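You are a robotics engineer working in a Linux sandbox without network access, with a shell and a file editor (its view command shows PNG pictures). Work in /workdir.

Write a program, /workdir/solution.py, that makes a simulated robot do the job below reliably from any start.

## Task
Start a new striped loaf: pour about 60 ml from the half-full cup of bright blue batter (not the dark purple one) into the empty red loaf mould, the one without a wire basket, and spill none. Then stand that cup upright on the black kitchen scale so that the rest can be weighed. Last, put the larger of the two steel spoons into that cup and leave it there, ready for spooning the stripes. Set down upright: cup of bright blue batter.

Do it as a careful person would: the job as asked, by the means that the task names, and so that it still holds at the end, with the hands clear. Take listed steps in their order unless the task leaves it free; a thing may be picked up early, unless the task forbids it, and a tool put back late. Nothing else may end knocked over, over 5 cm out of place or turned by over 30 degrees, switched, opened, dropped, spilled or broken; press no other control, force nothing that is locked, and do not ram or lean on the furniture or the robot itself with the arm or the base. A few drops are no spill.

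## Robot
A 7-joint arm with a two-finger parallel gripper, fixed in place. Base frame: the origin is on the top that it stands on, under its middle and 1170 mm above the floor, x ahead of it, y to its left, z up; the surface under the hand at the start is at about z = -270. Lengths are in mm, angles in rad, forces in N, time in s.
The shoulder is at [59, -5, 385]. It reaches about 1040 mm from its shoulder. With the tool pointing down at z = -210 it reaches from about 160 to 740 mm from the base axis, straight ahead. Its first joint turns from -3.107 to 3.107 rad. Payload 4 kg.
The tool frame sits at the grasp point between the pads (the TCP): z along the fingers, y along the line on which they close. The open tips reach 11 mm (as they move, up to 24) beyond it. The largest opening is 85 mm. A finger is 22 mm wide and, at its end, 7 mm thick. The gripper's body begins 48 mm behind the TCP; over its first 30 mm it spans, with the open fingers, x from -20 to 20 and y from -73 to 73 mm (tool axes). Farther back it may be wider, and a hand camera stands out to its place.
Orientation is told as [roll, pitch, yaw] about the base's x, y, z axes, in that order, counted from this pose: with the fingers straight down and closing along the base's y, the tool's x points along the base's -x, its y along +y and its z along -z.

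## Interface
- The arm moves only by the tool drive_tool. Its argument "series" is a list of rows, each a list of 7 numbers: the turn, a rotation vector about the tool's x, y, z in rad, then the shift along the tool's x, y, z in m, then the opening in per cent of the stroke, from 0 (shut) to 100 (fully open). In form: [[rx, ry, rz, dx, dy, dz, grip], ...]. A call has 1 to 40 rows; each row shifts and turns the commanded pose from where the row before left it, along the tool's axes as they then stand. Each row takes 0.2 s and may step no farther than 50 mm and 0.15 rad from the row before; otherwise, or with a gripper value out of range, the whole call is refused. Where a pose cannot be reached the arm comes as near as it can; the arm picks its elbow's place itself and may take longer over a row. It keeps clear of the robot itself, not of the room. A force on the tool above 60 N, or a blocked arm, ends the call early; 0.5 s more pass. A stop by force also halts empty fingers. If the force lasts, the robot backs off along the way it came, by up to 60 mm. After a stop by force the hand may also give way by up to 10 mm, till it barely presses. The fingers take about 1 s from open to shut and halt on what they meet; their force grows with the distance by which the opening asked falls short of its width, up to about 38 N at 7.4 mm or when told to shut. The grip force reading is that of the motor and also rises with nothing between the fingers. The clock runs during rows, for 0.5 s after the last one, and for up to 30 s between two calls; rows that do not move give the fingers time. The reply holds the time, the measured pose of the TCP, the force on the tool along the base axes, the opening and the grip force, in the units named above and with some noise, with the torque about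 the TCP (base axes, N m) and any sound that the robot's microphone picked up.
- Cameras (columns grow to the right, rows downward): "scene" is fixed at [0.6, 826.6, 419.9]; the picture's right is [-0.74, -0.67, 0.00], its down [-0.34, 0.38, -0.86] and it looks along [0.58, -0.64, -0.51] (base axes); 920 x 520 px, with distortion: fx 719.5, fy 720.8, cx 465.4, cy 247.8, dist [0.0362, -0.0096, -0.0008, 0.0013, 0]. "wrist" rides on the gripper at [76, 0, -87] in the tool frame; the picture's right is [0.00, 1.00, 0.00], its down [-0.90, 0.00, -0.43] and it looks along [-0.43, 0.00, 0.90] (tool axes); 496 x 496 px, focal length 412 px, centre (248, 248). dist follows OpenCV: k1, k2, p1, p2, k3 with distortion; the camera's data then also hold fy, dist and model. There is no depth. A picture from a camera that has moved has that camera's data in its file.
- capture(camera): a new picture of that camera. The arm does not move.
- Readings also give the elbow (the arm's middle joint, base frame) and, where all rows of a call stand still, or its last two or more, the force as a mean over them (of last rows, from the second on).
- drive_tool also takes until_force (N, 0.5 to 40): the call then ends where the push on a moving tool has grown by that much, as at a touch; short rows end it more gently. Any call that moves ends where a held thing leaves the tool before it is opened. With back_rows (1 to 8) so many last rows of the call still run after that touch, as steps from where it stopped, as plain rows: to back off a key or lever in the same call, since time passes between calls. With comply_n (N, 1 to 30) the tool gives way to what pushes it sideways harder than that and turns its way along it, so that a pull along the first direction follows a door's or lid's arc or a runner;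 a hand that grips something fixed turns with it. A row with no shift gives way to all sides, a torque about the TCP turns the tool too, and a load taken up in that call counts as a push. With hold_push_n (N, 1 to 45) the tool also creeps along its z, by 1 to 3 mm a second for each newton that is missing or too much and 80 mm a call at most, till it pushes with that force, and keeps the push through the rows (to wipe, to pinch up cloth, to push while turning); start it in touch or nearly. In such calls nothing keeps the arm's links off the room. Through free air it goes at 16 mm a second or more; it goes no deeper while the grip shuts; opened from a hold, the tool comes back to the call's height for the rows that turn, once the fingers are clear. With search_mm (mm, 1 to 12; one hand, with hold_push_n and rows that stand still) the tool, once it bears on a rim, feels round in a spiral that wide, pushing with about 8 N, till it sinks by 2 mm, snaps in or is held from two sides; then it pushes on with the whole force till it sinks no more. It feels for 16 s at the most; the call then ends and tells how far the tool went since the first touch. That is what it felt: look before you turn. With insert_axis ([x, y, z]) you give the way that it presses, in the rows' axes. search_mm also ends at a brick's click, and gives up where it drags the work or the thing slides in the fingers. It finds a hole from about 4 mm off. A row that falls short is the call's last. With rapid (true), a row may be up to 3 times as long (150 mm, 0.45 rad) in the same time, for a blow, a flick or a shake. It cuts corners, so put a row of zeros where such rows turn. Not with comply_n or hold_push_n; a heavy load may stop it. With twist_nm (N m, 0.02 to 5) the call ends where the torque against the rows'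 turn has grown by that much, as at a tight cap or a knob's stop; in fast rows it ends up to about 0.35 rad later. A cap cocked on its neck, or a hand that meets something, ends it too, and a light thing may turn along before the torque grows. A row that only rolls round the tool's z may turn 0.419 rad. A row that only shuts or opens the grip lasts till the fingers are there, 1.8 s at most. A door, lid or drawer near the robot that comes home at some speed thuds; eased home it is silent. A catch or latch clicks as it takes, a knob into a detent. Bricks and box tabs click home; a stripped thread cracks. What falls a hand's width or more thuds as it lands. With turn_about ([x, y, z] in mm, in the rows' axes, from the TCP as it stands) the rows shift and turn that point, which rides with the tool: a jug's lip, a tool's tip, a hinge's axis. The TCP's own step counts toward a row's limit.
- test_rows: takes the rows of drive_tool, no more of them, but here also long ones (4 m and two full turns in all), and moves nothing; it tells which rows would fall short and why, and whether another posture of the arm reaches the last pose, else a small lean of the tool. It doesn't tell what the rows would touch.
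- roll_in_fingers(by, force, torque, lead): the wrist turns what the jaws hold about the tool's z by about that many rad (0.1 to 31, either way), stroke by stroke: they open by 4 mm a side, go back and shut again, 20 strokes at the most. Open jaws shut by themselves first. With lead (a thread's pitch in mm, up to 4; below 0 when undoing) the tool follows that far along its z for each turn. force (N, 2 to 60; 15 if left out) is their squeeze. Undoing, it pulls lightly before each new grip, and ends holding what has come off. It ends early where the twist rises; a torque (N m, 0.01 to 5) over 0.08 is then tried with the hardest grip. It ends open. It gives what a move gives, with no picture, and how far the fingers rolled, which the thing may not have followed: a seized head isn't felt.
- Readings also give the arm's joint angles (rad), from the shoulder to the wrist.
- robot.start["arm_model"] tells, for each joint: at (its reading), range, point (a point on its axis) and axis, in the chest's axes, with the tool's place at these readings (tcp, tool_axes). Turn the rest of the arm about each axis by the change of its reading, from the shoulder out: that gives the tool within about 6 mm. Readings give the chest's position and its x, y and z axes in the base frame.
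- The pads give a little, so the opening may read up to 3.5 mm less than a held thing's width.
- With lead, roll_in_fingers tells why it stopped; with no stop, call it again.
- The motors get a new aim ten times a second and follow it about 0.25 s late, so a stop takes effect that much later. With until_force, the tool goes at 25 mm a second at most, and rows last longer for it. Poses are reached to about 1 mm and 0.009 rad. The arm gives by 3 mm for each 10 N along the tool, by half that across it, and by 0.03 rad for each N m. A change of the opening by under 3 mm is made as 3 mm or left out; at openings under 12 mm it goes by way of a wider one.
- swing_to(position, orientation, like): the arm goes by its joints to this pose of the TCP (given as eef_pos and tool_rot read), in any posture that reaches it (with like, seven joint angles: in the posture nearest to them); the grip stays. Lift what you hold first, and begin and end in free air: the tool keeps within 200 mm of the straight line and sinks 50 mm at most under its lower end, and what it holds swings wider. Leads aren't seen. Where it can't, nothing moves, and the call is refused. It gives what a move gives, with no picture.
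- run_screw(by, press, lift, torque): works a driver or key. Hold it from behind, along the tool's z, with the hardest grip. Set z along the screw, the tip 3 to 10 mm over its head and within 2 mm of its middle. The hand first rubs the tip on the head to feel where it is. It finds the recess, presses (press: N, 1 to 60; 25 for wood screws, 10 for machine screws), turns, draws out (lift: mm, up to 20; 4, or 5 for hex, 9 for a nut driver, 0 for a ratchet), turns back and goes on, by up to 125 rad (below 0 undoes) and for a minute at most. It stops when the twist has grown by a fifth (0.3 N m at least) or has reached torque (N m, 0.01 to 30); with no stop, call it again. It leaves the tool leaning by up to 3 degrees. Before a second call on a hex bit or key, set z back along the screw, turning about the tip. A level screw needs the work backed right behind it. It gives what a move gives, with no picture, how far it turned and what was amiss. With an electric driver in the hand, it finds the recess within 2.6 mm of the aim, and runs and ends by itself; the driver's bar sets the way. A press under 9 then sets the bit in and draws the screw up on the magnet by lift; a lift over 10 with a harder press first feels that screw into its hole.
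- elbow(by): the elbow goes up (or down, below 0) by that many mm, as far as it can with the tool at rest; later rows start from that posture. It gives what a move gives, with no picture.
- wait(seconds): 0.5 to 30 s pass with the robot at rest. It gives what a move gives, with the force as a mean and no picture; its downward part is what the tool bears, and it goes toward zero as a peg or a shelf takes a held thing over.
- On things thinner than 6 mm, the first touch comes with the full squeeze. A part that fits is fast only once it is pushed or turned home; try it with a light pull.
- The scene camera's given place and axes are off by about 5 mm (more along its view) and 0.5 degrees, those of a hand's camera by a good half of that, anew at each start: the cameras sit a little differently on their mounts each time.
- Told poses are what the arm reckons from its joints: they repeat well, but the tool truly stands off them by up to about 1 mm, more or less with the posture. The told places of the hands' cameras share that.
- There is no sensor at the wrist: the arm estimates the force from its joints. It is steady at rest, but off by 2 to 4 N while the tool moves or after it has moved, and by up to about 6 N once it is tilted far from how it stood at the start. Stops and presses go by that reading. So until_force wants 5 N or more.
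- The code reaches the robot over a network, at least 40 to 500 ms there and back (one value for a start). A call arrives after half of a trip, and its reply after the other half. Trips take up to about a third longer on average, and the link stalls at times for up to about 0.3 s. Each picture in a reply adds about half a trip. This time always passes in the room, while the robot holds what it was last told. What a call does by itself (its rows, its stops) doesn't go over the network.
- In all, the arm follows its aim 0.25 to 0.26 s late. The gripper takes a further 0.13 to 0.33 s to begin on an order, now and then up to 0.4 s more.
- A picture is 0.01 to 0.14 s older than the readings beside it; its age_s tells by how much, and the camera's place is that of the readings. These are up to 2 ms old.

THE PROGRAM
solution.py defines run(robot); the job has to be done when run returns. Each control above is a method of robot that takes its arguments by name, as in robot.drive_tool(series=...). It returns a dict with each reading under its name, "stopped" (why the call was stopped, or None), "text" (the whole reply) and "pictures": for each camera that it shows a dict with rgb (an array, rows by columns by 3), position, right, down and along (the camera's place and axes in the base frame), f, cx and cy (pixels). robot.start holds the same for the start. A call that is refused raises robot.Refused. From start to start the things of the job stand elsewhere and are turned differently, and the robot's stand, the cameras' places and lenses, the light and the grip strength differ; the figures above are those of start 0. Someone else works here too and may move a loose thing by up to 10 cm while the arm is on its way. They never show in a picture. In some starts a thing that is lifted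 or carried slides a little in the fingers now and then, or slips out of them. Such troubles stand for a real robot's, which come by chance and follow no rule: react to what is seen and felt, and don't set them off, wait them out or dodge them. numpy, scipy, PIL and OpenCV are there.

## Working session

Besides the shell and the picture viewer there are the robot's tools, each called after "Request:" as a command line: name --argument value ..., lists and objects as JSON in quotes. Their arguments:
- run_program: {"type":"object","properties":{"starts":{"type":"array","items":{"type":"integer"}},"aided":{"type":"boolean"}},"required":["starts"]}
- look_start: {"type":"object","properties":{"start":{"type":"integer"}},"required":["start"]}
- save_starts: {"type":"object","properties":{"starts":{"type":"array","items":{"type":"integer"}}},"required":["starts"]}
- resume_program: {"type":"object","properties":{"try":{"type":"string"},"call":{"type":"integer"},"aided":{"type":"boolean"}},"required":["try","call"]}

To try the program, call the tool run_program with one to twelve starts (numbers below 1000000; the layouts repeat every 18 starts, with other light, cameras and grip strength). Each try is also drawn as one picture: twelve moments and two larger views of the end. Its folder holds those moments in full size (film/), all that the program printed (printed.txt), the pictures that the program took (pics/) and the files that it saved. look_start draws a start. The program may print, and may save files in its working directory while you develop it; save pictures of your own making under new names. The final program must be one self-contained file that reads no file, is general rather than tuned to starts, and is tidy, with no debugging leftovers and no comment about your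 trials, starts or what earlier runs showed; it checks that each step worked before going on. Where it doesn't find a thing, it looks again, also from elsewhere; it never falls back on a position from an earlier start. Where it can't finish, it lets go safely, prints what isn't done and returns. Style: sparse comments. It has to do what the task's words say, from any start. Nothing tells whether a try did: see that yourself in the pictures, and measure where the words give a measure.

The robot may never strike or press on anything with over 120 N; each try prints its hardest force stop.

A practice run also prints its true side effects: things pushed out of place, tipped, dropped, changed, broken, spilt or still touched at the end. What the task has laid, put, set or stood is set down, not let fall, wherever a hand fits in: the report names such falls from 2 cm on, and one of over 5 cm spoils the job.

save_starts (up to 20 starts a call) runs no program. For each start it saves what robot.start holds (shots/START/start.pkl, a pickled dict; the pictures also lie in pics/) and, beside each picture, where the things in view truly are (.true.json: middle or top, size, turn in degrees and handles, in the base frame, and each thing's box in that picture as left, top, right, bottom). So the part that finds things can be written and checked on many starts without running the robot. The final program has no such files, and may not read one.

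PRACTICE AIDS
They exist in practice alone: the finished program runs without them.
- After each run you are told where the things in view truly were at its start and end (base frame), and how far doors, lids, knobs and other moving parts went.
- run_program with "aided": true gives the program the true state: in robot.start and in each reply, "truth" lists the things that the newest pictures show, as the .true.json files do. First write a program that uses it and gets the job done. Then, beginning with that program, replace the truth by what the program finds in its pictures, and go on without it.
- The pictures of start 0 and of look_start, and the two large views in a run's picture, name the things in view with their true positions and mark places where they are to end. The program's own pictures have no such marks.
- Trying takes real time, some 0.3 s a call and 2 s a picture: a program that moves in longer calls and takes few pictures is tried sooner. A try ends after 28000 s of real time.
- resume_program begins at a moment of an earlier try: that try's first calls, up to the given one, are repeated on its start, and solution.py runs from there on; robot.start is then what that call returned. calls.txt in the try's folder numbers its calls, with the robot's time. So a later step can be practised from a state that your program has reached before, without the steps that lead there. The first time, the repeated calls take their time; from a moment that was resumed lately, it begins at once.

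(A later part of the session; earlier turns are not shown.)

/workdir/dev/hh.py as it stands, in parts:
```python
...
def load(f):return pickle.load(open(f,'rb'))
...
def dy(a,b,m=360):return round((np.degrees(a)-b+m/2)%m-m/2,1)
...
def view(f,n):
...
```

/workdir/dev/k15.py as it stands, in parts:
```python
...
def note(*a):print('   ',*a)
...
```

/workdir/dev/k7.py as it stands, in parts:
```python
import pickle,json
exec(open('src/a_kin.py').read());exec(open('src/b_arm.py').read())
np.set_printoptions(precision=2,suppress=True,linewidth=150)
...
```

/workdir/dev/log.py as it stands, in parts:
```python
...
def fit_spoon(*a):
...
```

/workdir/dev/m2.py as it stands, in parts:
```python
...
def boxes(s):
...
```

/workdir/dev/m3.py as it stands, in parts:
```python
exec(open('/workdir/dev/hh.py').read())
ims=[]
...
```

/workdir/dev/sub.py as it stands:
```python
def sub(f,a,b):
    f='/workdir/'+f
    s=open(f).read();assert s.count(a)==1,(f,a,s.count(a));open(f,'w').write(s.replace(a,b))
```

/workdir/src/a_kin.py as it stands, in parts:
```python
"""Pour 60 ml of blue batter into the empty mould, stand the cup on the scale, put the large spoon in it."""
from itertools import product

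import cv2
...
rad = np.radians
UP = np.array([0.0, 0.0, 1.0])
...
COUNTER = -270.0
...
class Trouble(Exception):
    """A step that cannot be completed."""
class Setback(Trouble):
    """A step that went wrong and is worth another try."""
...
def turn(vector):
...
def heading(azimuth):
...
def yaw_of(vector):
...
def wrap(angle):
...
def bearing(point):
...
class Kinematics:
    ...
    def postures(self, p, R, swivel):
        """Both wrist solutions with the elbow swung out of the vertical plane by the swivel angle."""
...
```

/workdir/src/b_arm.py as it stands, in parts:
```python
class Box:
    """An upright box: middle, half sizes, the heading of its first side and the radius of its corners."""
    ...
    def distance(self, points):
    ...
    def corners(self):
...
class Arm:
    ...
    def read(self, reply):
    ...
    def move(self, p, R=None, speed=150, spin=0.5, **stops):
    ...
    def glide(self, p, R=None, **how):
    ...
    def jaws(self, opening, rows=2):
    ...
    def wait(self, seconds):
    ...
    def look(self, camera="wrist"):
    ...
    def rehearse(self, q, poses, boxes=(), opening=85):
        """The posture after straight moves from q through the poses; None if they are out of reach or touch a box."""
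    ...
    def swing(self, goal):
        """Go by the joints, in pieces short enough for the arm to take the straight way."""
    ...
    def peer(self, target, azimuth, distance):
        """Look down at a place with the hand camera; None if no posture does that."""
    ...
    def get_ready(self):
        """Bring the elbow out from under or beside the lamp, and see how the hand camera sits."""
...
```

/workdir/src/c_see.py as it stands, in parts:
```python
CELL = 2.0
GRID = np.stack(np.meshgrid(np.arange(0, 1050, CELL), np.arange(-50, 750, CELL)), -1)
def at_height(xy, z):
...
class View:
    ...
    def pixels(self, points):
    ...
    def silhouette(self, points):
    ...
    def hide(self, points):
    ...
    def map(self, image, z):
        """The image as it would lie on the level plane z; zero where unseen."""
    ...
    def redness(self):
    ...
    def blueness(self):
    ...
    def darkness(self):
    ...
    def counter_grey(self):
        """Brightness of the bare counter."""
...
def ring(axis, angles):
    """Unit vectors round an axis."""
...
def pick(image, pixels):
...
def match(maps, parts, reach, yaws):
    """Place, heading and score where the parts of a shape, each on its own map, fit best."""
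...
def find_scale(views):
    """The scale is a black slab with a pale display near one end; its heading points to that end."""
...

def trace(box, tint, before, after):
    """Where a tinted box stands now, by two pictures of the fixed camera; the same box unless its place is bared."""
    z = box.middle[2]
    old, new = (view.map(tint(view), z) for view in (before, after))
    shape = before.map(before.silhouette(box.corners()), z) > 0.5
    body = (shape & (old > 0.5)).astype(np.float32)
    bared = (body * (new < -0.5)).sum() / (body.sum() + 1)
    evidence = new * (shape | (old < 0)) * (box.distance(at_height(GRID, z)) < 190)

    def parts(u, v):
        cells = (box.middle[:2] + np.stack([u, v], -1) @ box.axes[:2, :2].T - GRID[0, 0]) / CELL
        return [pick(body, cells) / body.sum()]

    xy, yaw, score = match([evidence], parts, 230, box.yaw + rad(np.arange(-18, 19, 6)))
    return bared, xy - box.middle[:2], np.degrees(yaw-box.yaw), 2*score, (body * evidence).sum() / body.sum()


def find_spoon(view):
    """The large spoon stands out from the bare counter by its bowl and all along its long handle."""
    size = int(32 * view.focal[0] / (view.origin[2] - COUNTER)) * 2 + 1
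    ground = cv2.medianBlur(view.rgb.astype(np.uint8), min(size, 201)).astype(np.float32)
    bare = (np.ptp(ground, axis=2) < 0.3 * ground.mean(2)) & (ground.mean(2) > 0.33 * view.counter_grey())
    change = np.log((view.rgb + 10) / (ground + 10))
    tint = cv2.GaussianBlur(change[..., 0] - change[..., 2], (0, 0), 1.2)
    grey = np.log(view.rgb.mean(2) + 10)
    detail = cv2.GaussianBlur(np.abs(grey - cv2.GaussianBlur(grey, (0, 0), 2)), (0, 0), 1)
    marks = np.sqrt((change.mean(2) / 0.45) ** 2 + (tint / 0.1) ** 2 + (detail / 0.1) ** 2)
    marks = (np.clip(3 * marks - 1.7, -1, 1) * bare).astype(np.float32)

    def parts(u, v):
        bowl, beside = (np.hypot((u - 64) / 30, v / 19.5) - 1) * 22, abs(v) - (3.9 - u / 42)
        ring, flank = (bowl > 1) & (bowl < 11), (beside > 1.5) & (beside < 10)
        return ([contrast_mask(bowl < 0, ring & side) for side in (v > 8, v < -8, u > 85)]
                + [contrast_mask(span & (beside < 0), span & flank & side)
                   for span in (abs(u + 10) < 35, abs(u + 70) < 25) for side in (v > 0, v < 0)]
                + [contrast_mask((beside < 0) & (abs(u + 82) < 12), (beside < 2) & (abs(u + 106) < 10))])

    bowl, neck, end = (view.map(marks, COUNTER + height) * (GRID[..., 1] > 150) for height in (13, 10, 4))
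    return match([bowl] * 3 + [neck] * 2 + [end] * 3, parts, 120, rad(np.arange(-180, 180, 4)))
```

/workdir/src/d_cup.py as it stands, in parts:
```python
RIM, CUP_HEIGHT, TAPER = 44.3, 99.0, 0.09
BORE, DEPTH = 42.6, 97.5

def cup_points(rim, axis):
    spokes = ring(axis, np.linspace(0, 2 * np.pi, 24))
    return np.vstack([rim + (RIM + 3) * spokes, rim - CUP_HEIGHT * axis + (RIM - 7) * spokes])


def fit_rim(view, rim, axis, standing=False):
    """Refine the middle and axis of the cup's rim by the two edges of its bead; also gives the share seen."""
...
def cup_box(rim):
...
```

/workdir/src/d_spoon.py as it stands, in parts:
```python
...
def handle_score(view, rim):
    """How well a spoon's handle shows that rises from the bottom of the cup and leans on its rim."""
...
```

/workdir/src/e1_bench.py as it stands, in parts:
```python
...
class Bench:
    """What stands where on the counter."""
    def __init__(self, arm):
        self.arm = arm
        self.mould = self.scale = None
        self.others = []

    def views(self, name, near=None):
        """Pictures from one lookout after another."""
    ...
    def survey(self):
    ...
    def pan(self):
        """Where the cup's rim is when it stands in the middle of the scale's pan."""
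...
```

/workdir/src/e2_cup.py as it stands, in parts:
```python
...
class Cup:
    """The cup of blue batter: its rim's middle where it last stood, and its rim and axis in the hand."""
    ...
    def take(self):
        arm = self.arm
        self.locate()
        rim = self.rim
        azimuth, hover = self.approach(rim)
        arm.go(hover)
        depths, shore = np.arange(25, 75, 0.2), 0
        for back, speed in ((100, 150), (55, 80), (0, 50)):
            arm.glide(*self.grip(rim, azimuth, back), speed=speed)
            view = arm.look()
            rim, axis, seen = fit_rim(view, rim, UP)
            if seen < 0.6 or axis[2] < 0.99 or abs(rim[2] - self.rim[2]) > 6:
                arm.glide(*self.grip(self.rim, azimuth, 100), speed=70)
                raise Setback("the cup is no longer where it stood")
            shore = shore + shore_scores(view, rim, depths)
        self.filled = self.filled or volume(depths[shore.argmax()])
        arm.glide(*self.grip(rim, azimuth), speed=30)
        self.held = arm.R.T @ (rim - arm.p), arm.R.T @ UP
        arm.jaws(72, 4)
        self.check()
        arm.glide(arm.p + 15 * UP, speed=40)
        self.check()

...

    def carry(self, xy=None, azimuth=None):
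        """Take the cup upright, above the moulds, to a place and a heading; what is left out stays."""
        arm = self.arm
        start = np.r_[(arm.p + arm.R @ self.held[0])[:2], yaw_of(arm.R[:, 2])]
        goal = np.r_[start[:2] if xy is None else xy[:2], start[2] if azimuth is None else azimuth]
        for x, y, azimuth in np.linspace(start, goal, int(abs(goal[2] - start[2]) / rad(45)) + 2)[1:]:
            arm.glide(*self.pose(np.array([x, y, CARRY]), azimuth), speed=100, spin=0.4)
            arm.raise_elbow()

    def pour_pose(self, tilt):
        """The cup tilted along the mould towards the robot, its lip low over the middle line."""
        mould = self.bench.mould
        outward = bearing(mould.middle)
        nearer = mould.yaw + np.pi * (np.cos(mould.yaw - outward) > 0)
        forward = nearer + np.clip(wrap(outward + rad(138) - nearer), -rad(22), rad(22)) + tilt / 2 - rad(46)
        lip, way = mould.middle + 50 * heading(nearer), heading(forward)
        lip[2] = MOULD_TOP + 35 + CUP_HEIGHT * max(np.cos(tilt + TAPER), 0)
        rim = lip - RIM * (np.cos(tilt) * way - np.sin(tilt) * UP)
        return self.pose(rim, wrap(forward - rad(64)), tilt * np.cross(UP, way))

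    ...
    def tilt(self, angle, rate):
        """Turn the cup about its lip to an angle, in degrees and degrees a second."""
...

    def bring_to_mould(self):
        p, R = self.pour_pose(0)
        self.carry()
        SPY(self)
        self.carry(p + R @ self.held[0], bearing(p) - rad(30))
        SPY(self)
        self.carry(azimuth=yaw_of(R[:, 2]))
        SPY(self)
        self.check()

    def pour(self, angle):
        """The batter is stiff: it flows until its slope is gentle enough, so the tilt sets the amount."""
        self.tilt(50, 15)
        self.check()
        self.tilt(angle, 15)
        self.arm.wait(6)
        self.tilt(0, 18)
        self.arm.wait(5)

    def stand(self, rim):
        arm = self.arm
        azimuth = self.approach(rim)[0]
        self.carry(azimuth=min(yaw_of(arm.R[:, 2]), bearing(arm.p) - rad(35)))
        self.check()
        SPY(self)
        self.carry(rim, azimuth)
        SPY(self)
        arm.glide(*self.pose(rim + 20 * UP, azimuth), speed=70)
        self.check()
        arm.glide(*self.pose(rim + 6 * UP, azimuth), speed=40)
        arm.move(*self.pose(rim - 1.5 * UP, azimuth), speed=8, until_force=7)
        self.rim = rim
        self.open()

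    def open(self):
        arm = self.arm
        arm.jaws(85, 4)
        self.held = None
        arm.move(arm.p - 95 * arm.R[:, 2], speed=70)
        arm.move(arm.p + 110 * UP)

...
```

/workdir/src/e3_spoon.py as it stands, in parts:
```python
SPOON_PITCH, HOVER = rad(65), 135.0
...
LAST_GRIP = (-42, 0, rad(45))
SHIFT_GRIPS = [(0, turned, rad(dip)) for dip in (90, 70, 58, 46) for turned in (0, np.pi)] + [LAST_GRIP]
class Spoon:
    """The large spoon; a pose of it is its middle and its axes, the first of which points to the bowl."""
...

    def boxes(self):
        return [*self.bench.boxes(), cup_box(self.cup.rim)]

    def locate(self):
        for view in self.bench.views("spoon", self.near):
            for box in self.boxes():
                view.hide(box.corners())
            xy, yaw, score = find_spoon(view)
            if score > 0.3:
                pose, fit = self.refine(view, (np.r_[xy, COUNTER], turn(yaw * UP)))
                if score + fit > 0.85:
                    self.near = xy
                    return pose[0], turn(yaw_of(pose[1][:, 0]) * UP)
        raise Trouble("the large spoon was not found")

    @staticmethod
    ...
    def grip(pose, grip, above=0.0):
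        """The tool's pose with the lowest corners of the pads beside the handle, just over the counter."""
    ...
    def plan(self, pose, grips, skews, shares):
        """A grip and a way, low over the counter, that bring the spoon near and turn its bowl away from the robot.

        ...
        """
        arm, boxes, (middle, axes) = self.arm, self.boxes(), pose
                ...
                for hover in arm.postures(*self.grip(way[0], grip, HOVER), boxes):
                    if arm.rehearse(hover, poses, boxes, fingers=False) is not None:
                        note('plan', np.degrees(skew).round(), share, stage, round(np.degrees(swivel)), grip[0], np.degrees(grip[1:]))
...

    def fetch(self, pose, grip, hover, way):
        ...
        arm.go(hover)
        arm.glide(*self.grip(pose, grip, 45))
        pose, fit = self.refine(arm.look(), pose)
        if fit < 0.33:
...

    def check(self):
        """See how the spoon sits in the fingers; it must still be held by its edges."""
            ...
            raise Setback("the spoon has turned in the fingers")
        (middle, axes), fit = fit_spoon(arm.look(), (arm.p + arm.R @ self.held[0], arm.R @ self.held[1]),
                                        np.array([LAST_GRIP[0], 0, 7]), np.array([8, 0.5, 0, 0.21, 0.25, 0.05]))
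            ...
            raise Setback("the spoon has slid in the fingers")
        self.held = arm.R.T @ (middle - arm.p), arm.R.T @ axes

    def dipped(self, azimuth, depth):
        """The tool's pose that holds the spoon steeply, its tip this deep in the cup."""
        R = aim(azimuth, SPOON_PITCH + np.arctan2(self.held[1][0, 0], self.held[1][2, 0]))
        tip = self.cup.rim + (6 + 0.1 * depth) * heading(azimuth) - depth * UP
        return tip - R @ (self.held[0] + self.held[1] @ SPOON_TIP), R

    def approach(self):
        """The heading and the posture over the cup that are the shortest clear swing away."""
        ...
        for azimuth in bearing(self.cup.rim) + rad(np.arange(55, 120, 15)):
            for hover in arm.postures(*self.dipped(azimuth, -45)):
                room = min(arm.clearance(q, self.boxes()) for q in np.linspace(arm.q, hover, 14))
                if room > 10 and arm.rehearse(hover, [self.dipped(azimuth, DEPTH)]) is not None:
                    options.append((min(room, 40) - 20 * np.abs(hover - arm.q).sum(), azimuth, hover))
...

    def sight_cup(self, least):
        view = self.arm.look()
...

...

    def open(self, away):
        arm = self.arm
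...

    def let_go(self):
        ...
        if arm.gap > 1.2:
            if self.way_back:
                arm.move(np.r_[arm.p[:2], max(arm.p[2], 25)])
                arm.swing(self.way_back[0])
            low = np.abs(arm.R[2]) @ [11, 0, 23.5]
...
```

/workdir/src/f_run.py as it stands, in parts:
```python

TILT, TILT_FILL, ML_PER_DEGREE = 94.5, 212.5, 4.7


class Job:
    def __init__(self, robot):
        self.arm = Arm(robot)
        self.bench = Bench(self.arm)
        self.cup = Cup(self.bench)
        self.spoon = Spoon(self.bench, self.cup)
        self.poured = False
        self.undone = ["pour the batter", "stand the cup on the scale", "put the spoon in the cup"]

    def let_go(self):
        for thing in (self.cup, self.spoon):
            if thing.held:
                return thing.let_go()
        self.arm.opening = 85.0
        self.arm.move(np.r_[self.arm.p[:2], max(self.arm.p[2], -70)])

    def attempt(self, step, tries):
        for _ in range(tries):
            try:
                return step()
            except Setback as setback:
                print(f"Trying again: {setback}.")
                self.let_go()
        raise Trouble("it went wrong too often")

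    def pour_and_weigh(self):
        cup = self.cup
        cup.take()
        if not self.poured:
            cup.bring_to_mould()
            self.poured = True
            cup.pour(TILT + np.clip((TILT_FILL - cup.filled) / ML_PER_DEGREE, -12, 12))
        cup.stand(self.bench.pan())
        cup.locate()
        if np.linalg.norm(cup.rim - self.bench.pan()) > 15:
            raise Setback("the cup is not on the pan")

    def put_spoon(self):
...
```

View /tmp/m.png

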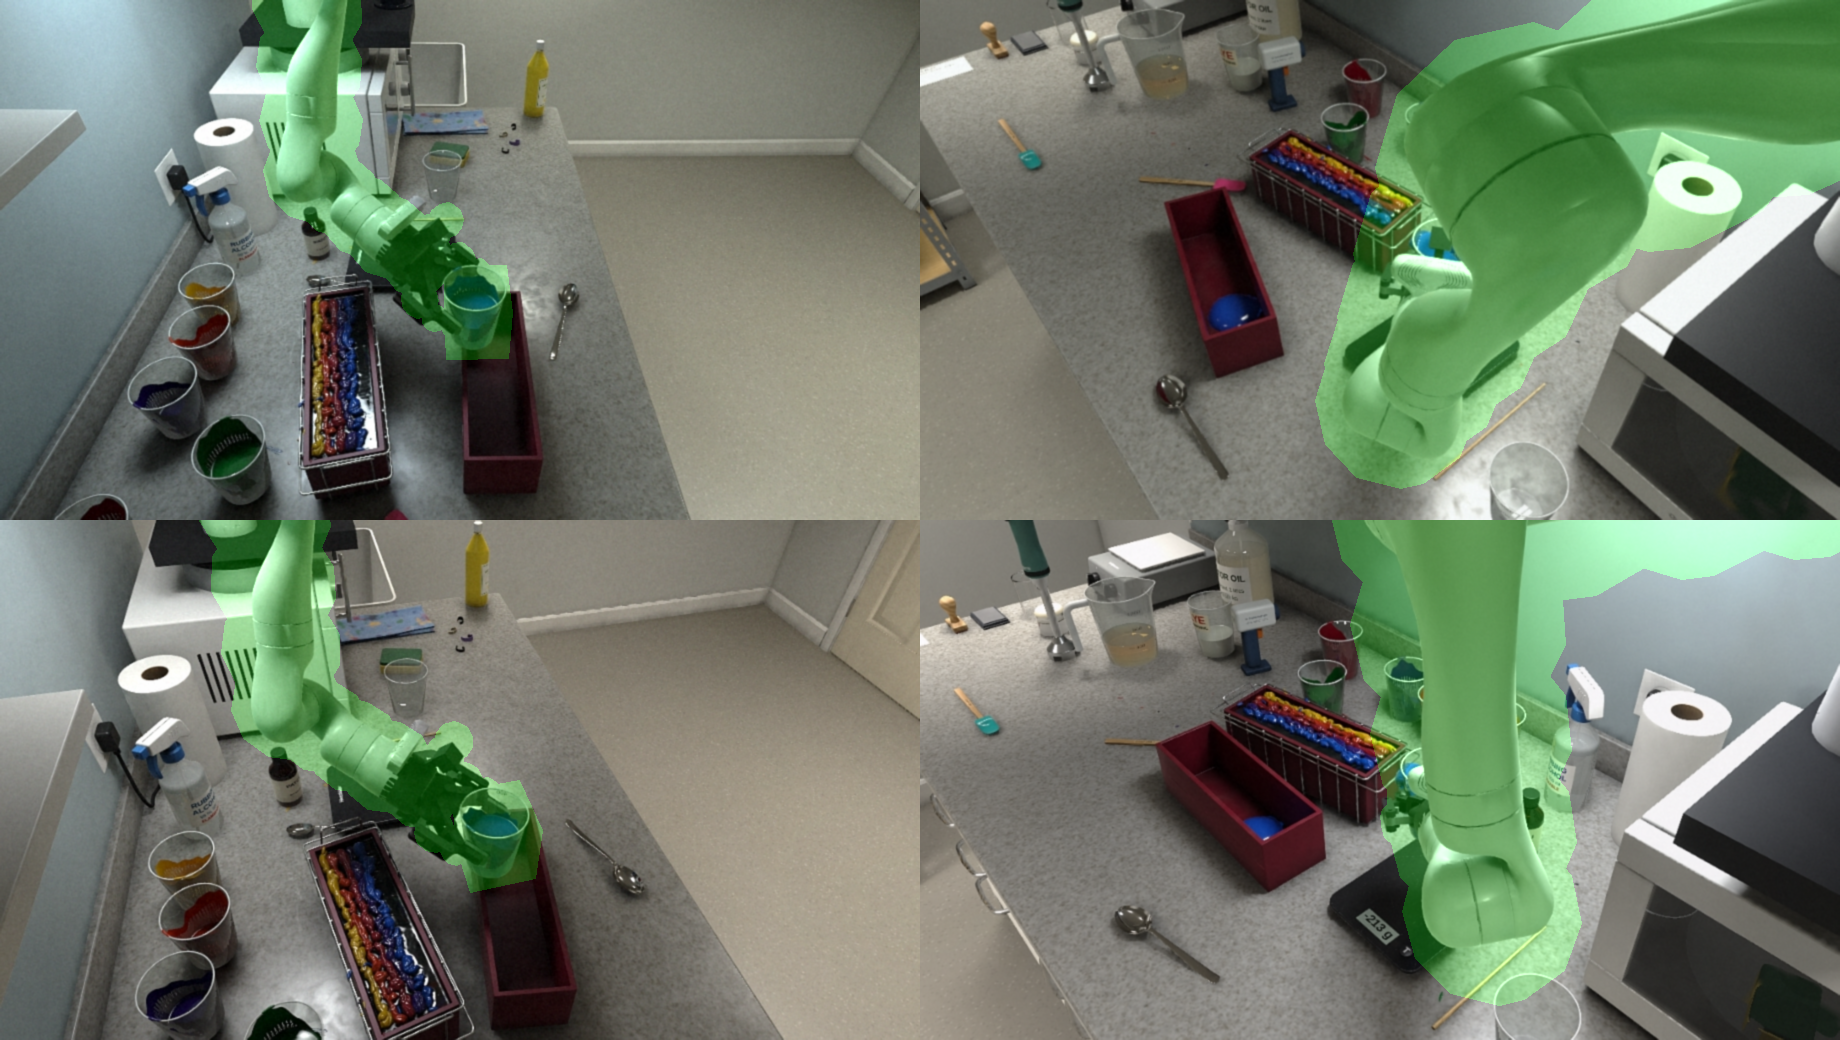

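```bash
cd /workdir && python3 - <<'E'
import re
f='src/c_see.py';s=open(f).read()
a=s.index('def trace(');b=s.index('def find_spoon')
s=s[:a]+'''def trace(box, before, after):
    """Where a dark or red box stands now, by two pictures of the fixed camera; None unless it has left its place."""
    z = box.middle[2]
    old, new = (view.map(np.maximum(view.darkness(), view.redness()), z) for view in (before, after))
    shape = before.map(before.silhouette(box.corners()), z) > 0.5
    body = (shape & (old > 0.5)).astype(np.float32)
    if (body * (new < -0.5)).sum() <= 0.04 * body.sum():
        return None

    def parts(u, v):
        cells = (box.middle[:2] + np.stack([u, v], -1) @ box.axes[:2, :2].T - GRID[0, 0]) / CELL
        return [2 * pick(body, cells) / body.sum()]

    evidence = new * (shape | (old < 0)) * (box.distance(at_height(GRID, z)) < 170)
    xy, yaw, score = match([evidence], parts, 230, box.yaw + rad(np.arange(-18, 19, 6)))
    if score > max((body * evidence).sum() / body.sum(), 0.1) + 0.1 and np.linalg.norm(xy - box.middle[:2]) < 130:
        return Box([*xy, z], box.half, yaw)
    return None


'''+s[b:]
open(f,'w').write(s)
E
cat > dev/m4.py <<'E'
exec(open('/workdir/dev/m2.py').read().split("def one")[0])
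def one(a):
    s,f,which=a;rng=np.random.default_rng(s+which)
    b=view(f'runs/022_start{s}/00_run_s.pkl',s);d=load(f);box=boxes(s)[which];z=box.middle[2]
    out=f'{s:3d} {f.split("/")[-1][:8]:9s}{which}'
    for k in range(6):
        v=view(f,s);v.hide(cup_box(d['p']+d['R']@[40,1,-9]).corners())
        ang=rng.uniform(0,6.28);sh=heading(ang)*[0,30,50,80,80,100][k];dyaw=rad(rng.uniform(-8,8))*(k>0)
        if k:
            solid=np.maximum(b.darkness(),b.redness())>-.01
            m=cv2.morphologyEx(((b.silhouette(Box(box.middle,box.half+8,box.yaw).corners())>0)&solid&(b.clear>0)).astype(np.uint8),cv2.MORPH_CLOSE,np.ones((21,21)))
            c=box.corners()[::2].copy();c[:,2]=z;c2=(c-box.middle)@turn(dyaw*UP).T+box.middle+sh
            H=cv2.getPerspectiveTransform(b.pixels(c).astype(np.float32),b.pixels(c2).astype(np.float32))
            size=m.shape[::-1];im=v.rgb.copy();im[cv2.dilate(m,np.ones((5,5)))>0]=v.counter_grey()*.85
            m2=cv2.warpPerspective(m,H,size)>0;im[m2]=cv2.warpPerspective(b.rgb,H,size)[m2];v.rgb=im
        n=trace(box,b,v)
        out+=' | '+('    -      ' if n is None else f'{np.linalg.norm((n.middle-box.middle-sh)[:2]):4.0f} {np.degrees(n.yaw-box.yaw-dyaw):5.1f} ')
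    return out
jobs=[(s,f,w) for w,k in((0,2),(1,2),(1,4)) for s in(0,3,10,20,22,24,26,29,30,34) for f in sorted(glob.glob(f'runs/022_start{s}/*SPY_s.pkl'))[k:k+1]]
print('\n'.join(Pool(2).map(one,jobs)))
E
time python3 dev/m4.py
```

```text
  0 17_bring 0 |     -       |    0   0.2  |   10  -0.6  |   10  -0.7  |   10  -1.0  |   12   0.5 
  3 17_bring 0 |     -       |   13   0.2  |    2   1.1  |   12   2.4  |   15   0.2  |   10  -3.3 
 10 18_bring 0 |     -       |    9   2.6  |    4   1.3  |    8   2.0  |   21   0.2  |    9   1.1 
 20 17_bring 0 |     -       |    1  -0.4  |   14  -0.6  |    6   2.7  |   16   0.8  |   14   2.2 
 22 17_bring 0 |     -       |     -       |    8  -3.3  |   11  -0.9  |    3   0.6  |   11  -0.3 
 24 17_bring 0 |     -       |     -       |   13   0.4  |   40  24.6  |   10   2.4  |   12   1.4 
 26 17_bring 0 |     -       |    2  -0.4  |   13  -0.8  |    9   2.3  |    7   3.7  |    4   2.5 
 29 18_bring 0 |     -       |    5   2.3  |   11  -1.3  |    1   0.4  |   19  -0.3  |   15   1.1 
 30 17_bring 0 |     -       |   10   1.5  |   13   1.6  |   12  -1.3  |   14  -1.5  |    1  -2.3 
 34 17_bring 0 |     -       |     -       |   14  -0.1  |   12  -0.4  |    9  -2.9  |   12  -1.3 
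  0 17_bring 1 |     -       |    2   0.3  |    1  -0.3  |    1  -0.0  |    0   0.1  |    0  -0.6 
  3 17_bring 1 |     -       |    1   0.7  |    1   0.5  |    1   0.7  |    1  -0.7  |    0   0.4 
 10 18_bring 1 |     -       |    0   0.0  |    2   0.6  |    3   1.4  |    2   1.0  |    2   1.3 
 20 17_bring 1 |     -       |     -       |    1  -0.2  |     -       |     -       |     -      
 22 17_bring 1 |     -       |    1   0.2  |    2   0.3  |    2   0.0  |    1   0.5  |    2  -0.6 
 24 17_bring 1 |     -       |     -       |     -       |     -       |     -       |     -      
 26 17_bring 1 |     -       |    1  -0.2  |    1  -0.1  |    1   0.3  |    1   0.4  |    1   0.6 
 29 18_bring 1 |     -       |    3   0.0  |    1   0.1  |    7   1.7  |    8   1.5  |    6   2.2 
 30 17_bring 1 |     -       |    1   0.4  |    2  -0.1  |    2  -0.8  |    2   0.2  |    2  -0.2 
 34 17_bring 1 |     -       |    1   0.4  |    1   0.5  |    3   1.0  |    3   1.0  |    2   0.9 
  0 24_stand 1 |     -       |    2   0.3  |    1   1.2  |    1  -0.0  |    0   0.1  |    0  -0.6 
  3 24_stand 1 |     -       |    1   0.7  |    2   2.0  |    1   0.7  |    1   0.8  |    0   0.4 
 10 25_stand 1 |     -       |     -       |     -       |    8   5.9  |   10   2.5  |   10   4.3 
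 20 24_stand 1 |     -       |    2  -0.9  |    1  -0.2  |    1   0.2  |    1   0.2  |    1   0.2 
 22 24_stand 1 |     -       |     -       |     -       |    2   0.0  |     -       |   11   0.9 
 24 24_stand 1 |     -       |    1   0.6  |    1   0.4  |    1  -0.1  |    1  -0.1  |    1   0.8 
 26 24_stand 1 |     -       |    1  -0.2  |    1  -0.1  |    1   0.3  |    1   0.4  |    1   0.6 
 29 25_stand 1 |     -       |    1   0.0  |    1   0.1  |    1   0.2  |    2   0.0  |    4   0.7 
 30 24_stand 1 |     -       |     -       |     -       |     -       |     -       |     -      
 34 24_stand 1 |     -       |    3   1.9  |    3   2.0  |    3   1.0  |    5   2.5  |    8   3.9 
real	1m11.033s
user	1m47.616s
sys	0m1.811s
```

```bash
cd /workdir && python3 - <<'E'
exec(open('dev/sub.py').read())
sub('src/c_see.py',"before.silhouette(box.corners())","before.silhouette(Box(box.middle, box.half + 12, box.yaw).corners())")
E
sed -i 's/box.half+8/box.half+16/' dev/m4.py; time python3 dev/m4.py
```

```text
  0 17_bring 0 |     -       |    0   0.2  |    4   0.9  |    4  -0.7  |    4   0.5  |    4   0.5 
  3 17_bring 0 |     -       |    5   0.2  |    1  -0.4  |    4   0.9  |    6   0.2  |    3  -0.3 
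 10 18_bring 0 |     -       |    5   1.1  |    4   1.3  |    4   0.5  |    2   0.2  |    4   1.1 
 20 17_bring 0 |     -       |    1  -0.4  |    1  -0.6  |    1  -0.3  |    4   0.8  |    4   0.7 
 22 17_bring 0 |     -       |    1   0.5  |    2  -0.3  |    5   0.6  |    3   0.6  |    5  -0.3 
 24 17_bring 0 |     -       |   15  -0.1  |   16  -1.1  |   45  14.1  |   16   0.9  |   16  -0.1 
 26 17_bring 0 |     -       |    4  -1.9  |    4   0.7  |    5   0.8  |    3   0.7  |    4   1.0 
 29 18_bring 0 |     -       |    1   0.8  |    1   0.2  |    2  -1.1  |    5  -0.3  |   10  -0.4 
 30 17_bring 0 |     -       |    2   1.5  |    3   0.1  |    3   0.2  |    4   0.0  |    2  -0.8 
 34 17_bring 0 |     -       |    1   0.6  |    0  -0.1  |    2  -0.4  |    2   0.1  |    2   0.2 
  0 17_bring 1 |     -       |    1   0.3  |    1  -0.3  |    1  -0.0  |    0   0.1  |    0  -0.6 
  3 17_bring 1 |     -       |    1   0.7  |    1   0.5  |    1   0.7  |    1  -0.7  |    0   0.4 
 10 18_bring 1 |     -       |    0   0.0  |    0   0.6  |    0  -0.1  |    0   1.0  |    1  -0.2 
 20 17_bring 1 |     -       |     -       |    1  -0.2  |     -       |     -       |     -      
 22 17_bring 1 |     -       |    1   0.2  |    1   0.3  |    0   0.0  |    1   0.5  |    1  -0.6 
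 24 17_bring 1 |     -       |     -       |     -       |     -       |     -       |     -      
 26 17_bring 1 |     -       |    1  -0.2  |    1  -0.1  |    1   0.3  |    1   0.4  |    1   0.6 
 29 18_bring 1 |     -       |    1   0.0  |    1   0.1  |    1   0.2  |    1   0.0  |    2  -0.8 
 30 17_bring 1 |     -       |    1   0.4  |    1  -0.1  |    1   0.7  |    1   0.2  |    1  -0.2 
 34 17_bring 1 |     -       |    1   0.4  |    1   0.5  |    1  -0.5  |    1  -0.5  |    0  -0.6 
  0 24_stand 1 |     -       |    1   0.3  |    1  -0.3  |    1  -0.0  |    0   0.1  |    0  -0.6 
  3 24_stand 1 |     -       |    1   0.7  |    1   0.5  |    1   0.7  |    1   0.8  |    0   0.4 
 10 25_stand 1 |     -       |     -       |     -       |    0  -0.1  |    0   1.0  |    1  -0.2 
 20 24_stand 1 |     -       |    1   0.6  |    1  -0.2  |    1   0.2  |    1   0.2  |    1   0.2 
 22 24_stand 1 |     -       |    1   0.2  |    1   0.3  |    0   0.0  |     -       |    1  -0.6 
 24 24_stand 1 |     -       |    1   0.6  |    1   0.4  |    1  -0.1  |    1  -0.1  |    1   0.8 
 26 24_stand 1 |     -       |    1  -0.2  |    1  -0.1  |    1   0.3  |    1   0.4  |    1   0.6 
 29 25_stand 1 |     -       |    1   0.0  |    1   0.1  |    1   0.2  |    1   0.0  |    0   0.7 
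 30 24_stand 1 |     -       |     -       |     -       |     -       |     -       |     -      
 34 24_stand 1 |     -       |    1   0.4  |    1   0.5  |    1   1.0  |    1  -0.5  |    0  -0.6 
real	1m2.324s
user	1m46.002s
sys	0m1.585s
```

```bash
cd /workdir && python3 - <<'E'
exec(open('dev/sub.py').read())
f='src/d_cup.py'
sub(f,'''def cup_points(rim, axis):
    spokes = ring(axis, np.linspace(0, 2 * np.pi, 24))
    return np.vstack([rim + (RIM + 3) * spokes, rim - CUP_HEIGHT * axis + (RIM - 7) * spokes])


''','')
open(f,'a').write('''

def pool_volume(view, mould):
    """Rough millilitres of batter in the mould, from the area of its pool."""
    floor = Box(mould.middle, mould.half - [8, 8, 0], mould.yaw).distance(at_height(GRID, COUNTER + 9)) <= 0
    blue = (floor & (view.map(view.blueness(), COUNTER + 9) > 0)).astype(np.uint8)
    area = cv2.morphologyEx(blue, cv2.MORPH_CLOSE, np.ones((9, 9))).sum() * CELL ** 2
    return area * 12.5 / 1000
''')
f='src/e1_bench.py'
sub(f,'''        self.mould = self.scale = None
        self.others = []
''','''        self.mould = self.scale = None
        self.others = []
        self.outset = arm.look("scene")
''')
sub(f,'''    def boxes(self):''','''    def changed(self, rim):
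        """Whether the mould or the scale has been moved; if so, its new place is noted. The cup's rim is given."""
        view = self.arm.look("scene")
        view.hide(cup_box(rim).corners())
        mould, scale = (trace(box, self.outset, view) for box in (self.mould, self.scale))
        self.mould, self.scale = mould or self.mould, scale or self.scale
        return bool(mould or scale)

    def mould_axis(self):
        """The heading along the mould towards the robot."""
        return self.mould.yaw + np.pi * (np.cos(self.mould.yaw - bearing(self.mould.middle)) > 0)

    def pouring_place(self):
        return self.mould.middle + 50 * heading(self.mould_axis())

    def poured(self):
        view = self.arm.peer(self.pouring_place() - 40 * UP, self.mould_axis() + np.pi, 380)
        return pool_volume(view or next(self.views("mould", self.mould.middle)), self.mould)

    def boxes(self):''')
f='src/e2_cup.py'
sub(f,'''    def carry(self, xy=None, azimuth=None):
        """Take the cup upright, above the moulds, to a place and a heading; what is left out stays."""
        arm = self.arm
        start = np.r_[(arm.p + arm.R @ self.held[0])[:2], yaw_of(arm.R[:, 2])]
''','''    def rim_in_hand(self):
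        return self.arm.p + self.arm.R @ self.held[0]

    def carry(self, xy=None, azimuth=None):
        """Take the cup upright, above the moulds, to a place and a heading; what is left out stays."""
        arm = self.arm
        start = np.r_[self.rim_in_hand()[:2], yaw_of(arm.R[:, 2])]
''')
sub(f,'''        mould = self.bench.mould
        outward = bearing(mould.middle)
        nearer = mould.yaw + np.pi * (np.cos(mould.yaw - outward) > 0)
        forward = nearer + np.clip(wrap(outward + rad(138) - nearer), -rad(22), rad(22)) + tilt / 2 - rad(46)
        lip, way = mould.middle + 50 * heading(nearer), heading(forward)
''','''        along, outward = self.bench.mould_axis(), bearing(self.bench.mould.middle)
        forward = along + np.clip(wrap(outward + rad(138) - along), -rad(22), rad(22)) + tilt / 2 - rad(46)
        lip, way = self.bench.pouring_place(), heading(forward)
''')
s=open(f).read();a=s.index('    def bring_to_mould');b=s.index('    def open(self)')
s=s[:a]+'''    def bring_to_mould(self):
        p, R = self.pour_pose(0)
        self.carry()
        self.carry(p + R @ self.held[0], bearing(p) - rad(30))
        self.carry(azimuth=yaw_of(R[:, 2]))
        if self.bench.changed(self.rim_in_hand()):
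            p, R = self.pour_pose(0)
            self.carry(p + R @ self.held[0], yaw_of(R[:, 2]))
        self.check()

    def pour(self, angle):
        """The batter is stiff: it flows until its slope is gentle enough, so the tilt sets the amount."""
        self.tilt(50, 15)
        self.check()
        self.tilt(angle, 15)
        self.arm.wait(6)
        self.tilt(0, 18)
        self.arm.wait(5)

    def bring_over(self, rim):
        azimuth = self.approach(rim)[0]
        self.carry(azimuth=min(yaw_of(self.arm.R[:, 2]), bearing(self.arm.p) - rad(35)))
        self.check()
        self.carry(rim, azimuth)

    def bring_to_scale(self):
        self.bench.changed(self.rim_in_hand())
        self.bring_over(self.bench.pan())
        if self.bench.changed(self.rim_in_hand()):
            self.bring_over(self.bench.pan())

    def stand(self, rim):
        arm = self.arm
        azimuth = yaw_of(arm.R[:, 2])
        arm.glide(*self.pose(rim + 20 * UP, azimuth), speed=70)
        self.check()
        arm.glide(*self.pose(rim + 6 * UP, azimuth), speed=40)
        arm.move(*self.pose(rim - 1.5 * UP, azimuth), speed=8, until_force=7)
        self.rim = rim
        self.open()

    def on_pan(self):
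        """Look whether the cup stands in the middle of the scale's pan."""
        scale, score = find_scale([self.locate()])
        note('rescale', scale.middle - self.bench.scale.middle, np.degrees(wrap(scale.yaw - self.bench.scale.yaw)), score)
        return np.linalg.norm(self.rim - self.bench.pan()) < 18

'''+s[b:]
s=s.replace('''            self.arm.wait(5)
        self.stand(self.rim)''','''            self.arm.wait(5)
        self.bring_over(self.rim)
        self.stand(self.rim)''')
open(f,'w').write(s)

f='src/e3_spoon.py'
sub(f,'''        raise Trouble("the large spoon was not found")
''','''        return None
''')
sub(f,"boxes, fingers=False)","boxes, opening=34)")
sub(f,'''        arm.glide(*self.grip(pose, grip, 45))
''','''        clear = (h for h in (45, 65, 90) if arm.rehearse(hover, [self.grip(pose, grip, h - 8)], self.boxes()) is not None)
        arm.glide(*self.grip(pose, grip, next(clear, HOVER)))
''')
sub(f,'''        (middle, axes), fit = fit_spoon(arm.look(), (arm.p''','''        view = arm.look()
        (middle, axes), fit = fit_spoon(view, (arm.p''')
sub(f,'''        self.held = arm.R.T @ (middle - arm.p), arm.R.T @ axes

    def dipped(self, azimuth, depth):''','''        self.held = arm.R.T @ (middle - arm.p), arm.R.T @ axes
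        return view

    def dipped(self, azimuth, depth, ahead=0):''')
sub(f,"(6 + 0.1 * depth) * heading","(6 + 0.1 * depth + ahead) * heading")
sub(f,"arm.postures(*self.dipped(azimuth, -45)):","arm.postures(*self.dipped(azimuth, -45, 45)):")
sub(f,"[self.dipped(azimuth, DEPTH)])","[self.dipped(azimuth, depth) for depth in (-20, DEPTH)])")
s=open(f).read();a=s.index('    def sight_cup');b=s.index('    def open(self')
s=s[:a]+'''    def sight_cup(self, view):
        rim, _, seen = fit_rim(view, self.cup.rim, UP, standing=True)
        note('sight', rim - self.cup.rim, round(seen, 2))
        if seen < 0.4:
            raise Setback("the cup is no longer where it stood")
        self.cup.rim = rim

    def take(self):
        """Lay the spoon down in a better place until the grip that serves for the cup is possible; False if it is gone."""
        for _ in range(4):
            pose = self.locate()
            if pose is None:
                return False
            plan = self.plan(pose, [LAST_GRIP], [0], [1])
            if plan:
                self.fetch(pose, *plan)
                return True
            plan = self.plan(pose, SHIFT_GRIPS, [0, 12, -12, 24, -24, 34, -34], [1, 0.75, 0.5, 0])
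            if not plan:
                break
            self.fetch(pose, *plan)
            self.let_go()
        raise Trouble("the spoon is out of reach")

    def put_in_cup(self):
        arm = self.arm
        self.check()
        arm.glide(arm.p + 110 * UP)
        azimuth, hover = self.approach()
        self.way_back = arm.q
        arm.swing(hover)
        self.sight_cup(self.check())
        arm.glide(*self.dipped(azimuth, -20), speed=70)
        arm.glide(*self.dipped(azimuth, 45), speed=50)
        arm.move(*self.dipped(azimuth, DEPTH - 6), speed=20, until_force=6)
        self.open(-arm.R[:, 2])

    def in_cup(self, view):
        self.sight_cup(view)
        return handle_score(view, self.cup.rim) > 0.46

'''+s[b:]
s=s.replace("if self.way_back:","if self.way_back is not None:").replace("arm.swing(self.way_back[0])","arm.swing(self.way_back)")
open(f,'w').write(s)
open('src/f_run.py','w').write('''

TILT, TILT_FILL, ML_PER_DEGREE = 94.5, 212.5, 4.7
POUR, WEIGH, PUT_SPOON = "pour 60 ml into the mould", "stand the cup on the scale", "put the large spoon in the cup"


class Job:
    def __init__(self, robot):
        self.arm = Arm(robot)
        self.bench = Bench(self.arm)
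        self.cup = Cup(self.bench)
        self.spoon = Spoon(self.bench, self.cup)
        self.done = dict.fromkeys((POUR, WEIGH, PUT_SPOON), False)

    def let_go(self):
        for thing in (self.cup, self.spoon):
            if thing.held:
                return thing.let_go()
        self.arm.move(np.r_[self.arm.p[:2], max(self.arm.p[2], -70)])
        self.arm.jaws(85)

    def attempt(self, step, *arguments):
        for _ in range(7):
            try:
                return step(*arguments)
            except Setback as setback:
                print(f"Trying again: {setback}.")
                self.let_go()
        raise Trouble("it went wrong too often")

    def pour(self, extra):
        """Tilting to the same angle again adds next to nothing, so a pour that was cut short can be repeated."""
        self.done[WEIGH] = False
        self.cup.take()
        self.cup.bring_to_mould()
        self.cup.pour(TILT + np.clip((TILT_FILL - self.cup.filled) / ML_PER_DEGREE, -12, 12) + extra)

    def weigh(self):
        cup = self.cup
        self.done[WEIGH] = not cup.held and cup.on_pan()
        if not self.done[WEIGH]:
            if not cup.held:
                cup.take()
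            cup.bring_to_scale()
            cup.stand(self.bench.pan())
            self.done[WEIGH] = cup.on_pan()
        if not self.done[WEIGH]:
            raise Setback("the cup is not on the pan")

    def put_spoon(self):
        spoon = self.spoon
        if spoon.near is not None:
            self.weigh()
        if spoon.take():
            spoon.put_in_cup()
            if not spoon.in_cup(self.arm.look()):
                raise Setback("the spoon is not in the cup")
        elif not spoon.in_cup(self.cup.locate()):
            raise Trouble("the large spoon was not found")

    def work(self):
        self.arm.get_ready()
        self.bench.survey()
        extra = 0.0
        for _ in range(3):
            self.attempt(self.pour, extra)
            self.attempt(self.weigh)
            amount = self.attempt(self.bench.poured)
            note('pool', round(amount, 1), 'V0', round(self.cup.filled, 1))
            if amount > 36:
                self.done[POUR] = True
                break
            extra += min((55 - amount) / ML_PER_DEGREE, 5)
        self.attempt(self.put_spoon)
        self.done[PUT_SPOON] = True


def run(robot):
    job = Job(robot)
    try:
        job.work()
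    except (Trouble, robot.Refused) as trouble:
        print(f"Stopping: {trouble}.")
        with suppress(Trouble, robot.Refused):
            job.let_go()
    undone = [step for step, done in job.done.items() if not done]
    print(f"Not done: {'; '.join(undone)}." if undone else "Done.")
''')
sub('src/a_kin.py',"from itertools import product\n","from contextlib import suppress\nfrom itertools import product\n")
E
cat > dev/p1.py <<'E'
exec(open('/workdir/dev/m2.py').read().split("def one")[0])
for s,g in zip((0,3,10,20,22,24,26,29,30,34),(143,139,139,140,140,140,142,142,137,133)):
    f=glob.glob(f'runs/022_start{s}/*AFTER_POUR_w.pkl')[0];m,k=boxes(s)
    f2=glob.glob(f'runs/022_start{s}/*pour_and_weigh.locate_w.pkl')[0]
    b,sc=find_scale([view(f2,s)])
    print(s,g,round(pool_volume(view(f,s),m),1),(b.middle-k.middle)[:2],dy(b.yaw,90),round(sc,2))
E
python3 dev/p1.py; cat dev/k15.py
```

```text
0 143 63.1 [2. 0.] 1.5 0.55
3 139 54.4 [2. 0.] 1.5 0.57
10 139 58.0 [2. 2.] 1.5 0.56
20 140 63.6 [2. 2.] 1.5 0.57
22 140 56.5 [4. 2.] 1.5 0.54
24 140 60.0 [230.  22.] 160.5 0.27
26 142 64.2 [2. 0.] 1.5 0.55
29 142 66.9 [2. 4.] 1.5 0.53
30 137 50.0 [2. 2.] 1.5 0.55
34 133 44.6 [ 2. -2.] 1.5 0.57
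import pickle,glob,json,time,sys
exec(''.join(open(f).read() for f in sorted(glob.glob('/workdir/src/*.py'))))
np.set_printoptions(precision=2,suppress=True,linewidth=170)
def truth(s):
    t={}
    for f in glob.glob(f'/workdir/shots/{s%18}/pics/*.true.json'):t.update({x['name']:x for x in json.load(open(f))['things']})
    return t
class R0:pass
def note(*a):print('   ',*a)
def mkjob(s):
    r=R0();r.start=pickle.load(open(f'/workdir/shots/{s}/start.pkl','rb'));j=Job(r);t=truth(s);b=j.bench
    m=t['empty loaf mould'];b.mould=Box([*m['centre'][:2],-222.5],[154,52,47.5],rad(m['yaw']))
    o=np.array(t['kitchen scale pan']['top'][:2])-[420,182]
    b.scale=Box([420+o[0],200+o[1],-260.5],[110,85,9.5],np.pi/2);b.others=[cup_box(np.array([175+o[0],280+o[1],-171]))]
    j.cup.rim=b.pan()
    sp=t['spoon'];j.sp=np.r_[sp['centre'][:2],COUNTER],turn(rad(sp['yaw'])*UP)
    j.arm.q=j.arm.hub(np.r_[0,0,0,0,-.9,-1.2,.2])
    return j
def sim(j,sp):
    S=j.spoon;a=j.arm
    for k in range(4):
        pl=S.plan(sp,[LAST_GRIP],[0],[1])
        if pl:
            q=a.rehearse(pl[1],[S.grip(sp,LAST_GRIP)]+pl[2]+[(pl[2][-1][0]+110*UP,pl[2][-1][1])],fingers=False);a.q=q
            p,R=S.grip(sp,LAST_GRIP);S.held=R.T@(sp[0]-p),R.T@sp[1]
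            try:az,hv=S.approach()
            except Trouble as e:return str(e)+str(q)
            return 'ok',k,round(np.degrees(az-bearing(j.cup.rim))),round(np.degrees(np.arcsin(-(S.dipped(az,0)[1]@S.held[1])[2,0])))
        pl=S.plan(sp,SHIFT_GRIPS,[0,12,-12,24,-24,34,-34],[1,.75,.5,0])
        if not pl:return 'out of reach'
        p,R=pl[2][-1];az=yaw_of(R[:,0]+R[:,2]*[1,1,0]);yw=az-np.pi*(pl[0][1]>2);sp=np.r_[(p+10*np.cos(pl[0][2])*heading(az)-pl[0][0]*heading(yw))[:2],COUNTER],turn(yw*UP);a.q=pl[1]
    return 'too many'
if __name__=='__main__':
  for s in range(18):
    j=mkjob(s);t0=time.time();print(s,sim(j,j.sp),round(time.time()-t0,1))
```

```bash
cd /workdir && for s in 0 3 10 20 22 24 26 29 30 34; do echo "$s $(grep -E '^# find_(scale|mould|cup)' runs/022_start$s/moves.txt | awk '{print $2,$NF}' | head -8 | tr '\n' ' ')"; done; cat > dev/m5.py <<'E'
exec(open('/workdir/dev/hh.py').read())
ims=[]
for f in sys.argv[1:]:
    v=view(f,int(f.split('start')[1].split('/')[0]))
    g=lambda x:np.repeat((127+127*x)[...,None],3,2)
    ims.append(np.hstack([v.rgb[...,::-1],g(v.darkness()),g(v.blueness())]));print(v.counter_grey())
cv2.imwrite('/tmp/m.png',np.vstack(ims).clip(0,255).astype(np.uint8))
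E
python3 dev/m5.py runs/022_start24/04*.pkl runs/022_start24/26*.pkl
```

```text
0 find_mould 0.64 find_scale 0.65 find_cup 0.23 find_cup 0.63 find_cup 0.11 find_cup 0.12 find_cup 0.64 find_cup 0.22 
3 find_mould 0.94 find_scale 0.66 find_cup 0.19 find_cup 0.66 find_cup 0.13 find_cup 0.15 find_cup 0.57 
10 find_mould 0.59 find_mould 0.68 find_scale 0.64 find_cup 0.0 find_cup 0.64 find_cup 0.13 find_cup 0.16 find_cup 0.63 
20 find_mould 0.8 find_scale 0.66 find_cup 0.33 find_cup 0.7 find_cup 0.13 find_cup 0.16 find_cup 0.67 
22 find_mould 0.76 find_scale 0.64 find_cup 0.16 find_cup 0.71 find_cup 0.14 find_cup 0.12 find_cup 0.59 find_cup 0.1 
24 find_mould 0.65 find_scale 0.65 find_cup 0.36 find_cup 0.66 find_cup 0.12 find_cup 0.16 find_cup 0.7 
26 find_mould 0.88 find_scale 0.62 find_cup 0.44 find_cup 0.71 find_cup 0.12 find_cup 0.17 find_cup 0.72 find_cup 0.18 
29 find_mould 0.58 find_mould 0.74 find_scale 0.58 find_cup 0.32 find_cup 0.39 find_cup 0.08 find_cup 0.19 find_cup 0.71 
30 find_mould 0.95 find_scale 0.64 find_cup 0.51 find_cup 0.51 find_cup 0.11 find_cup 0.18 find_cup 0.68 
34 find_mould 0.73 find_scale 0.59 find_cup 0.3 find_cup 0.36 find_cup 0.07 find_cup 0.18 find_cup 0.58 
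125.310776
231.77367
```

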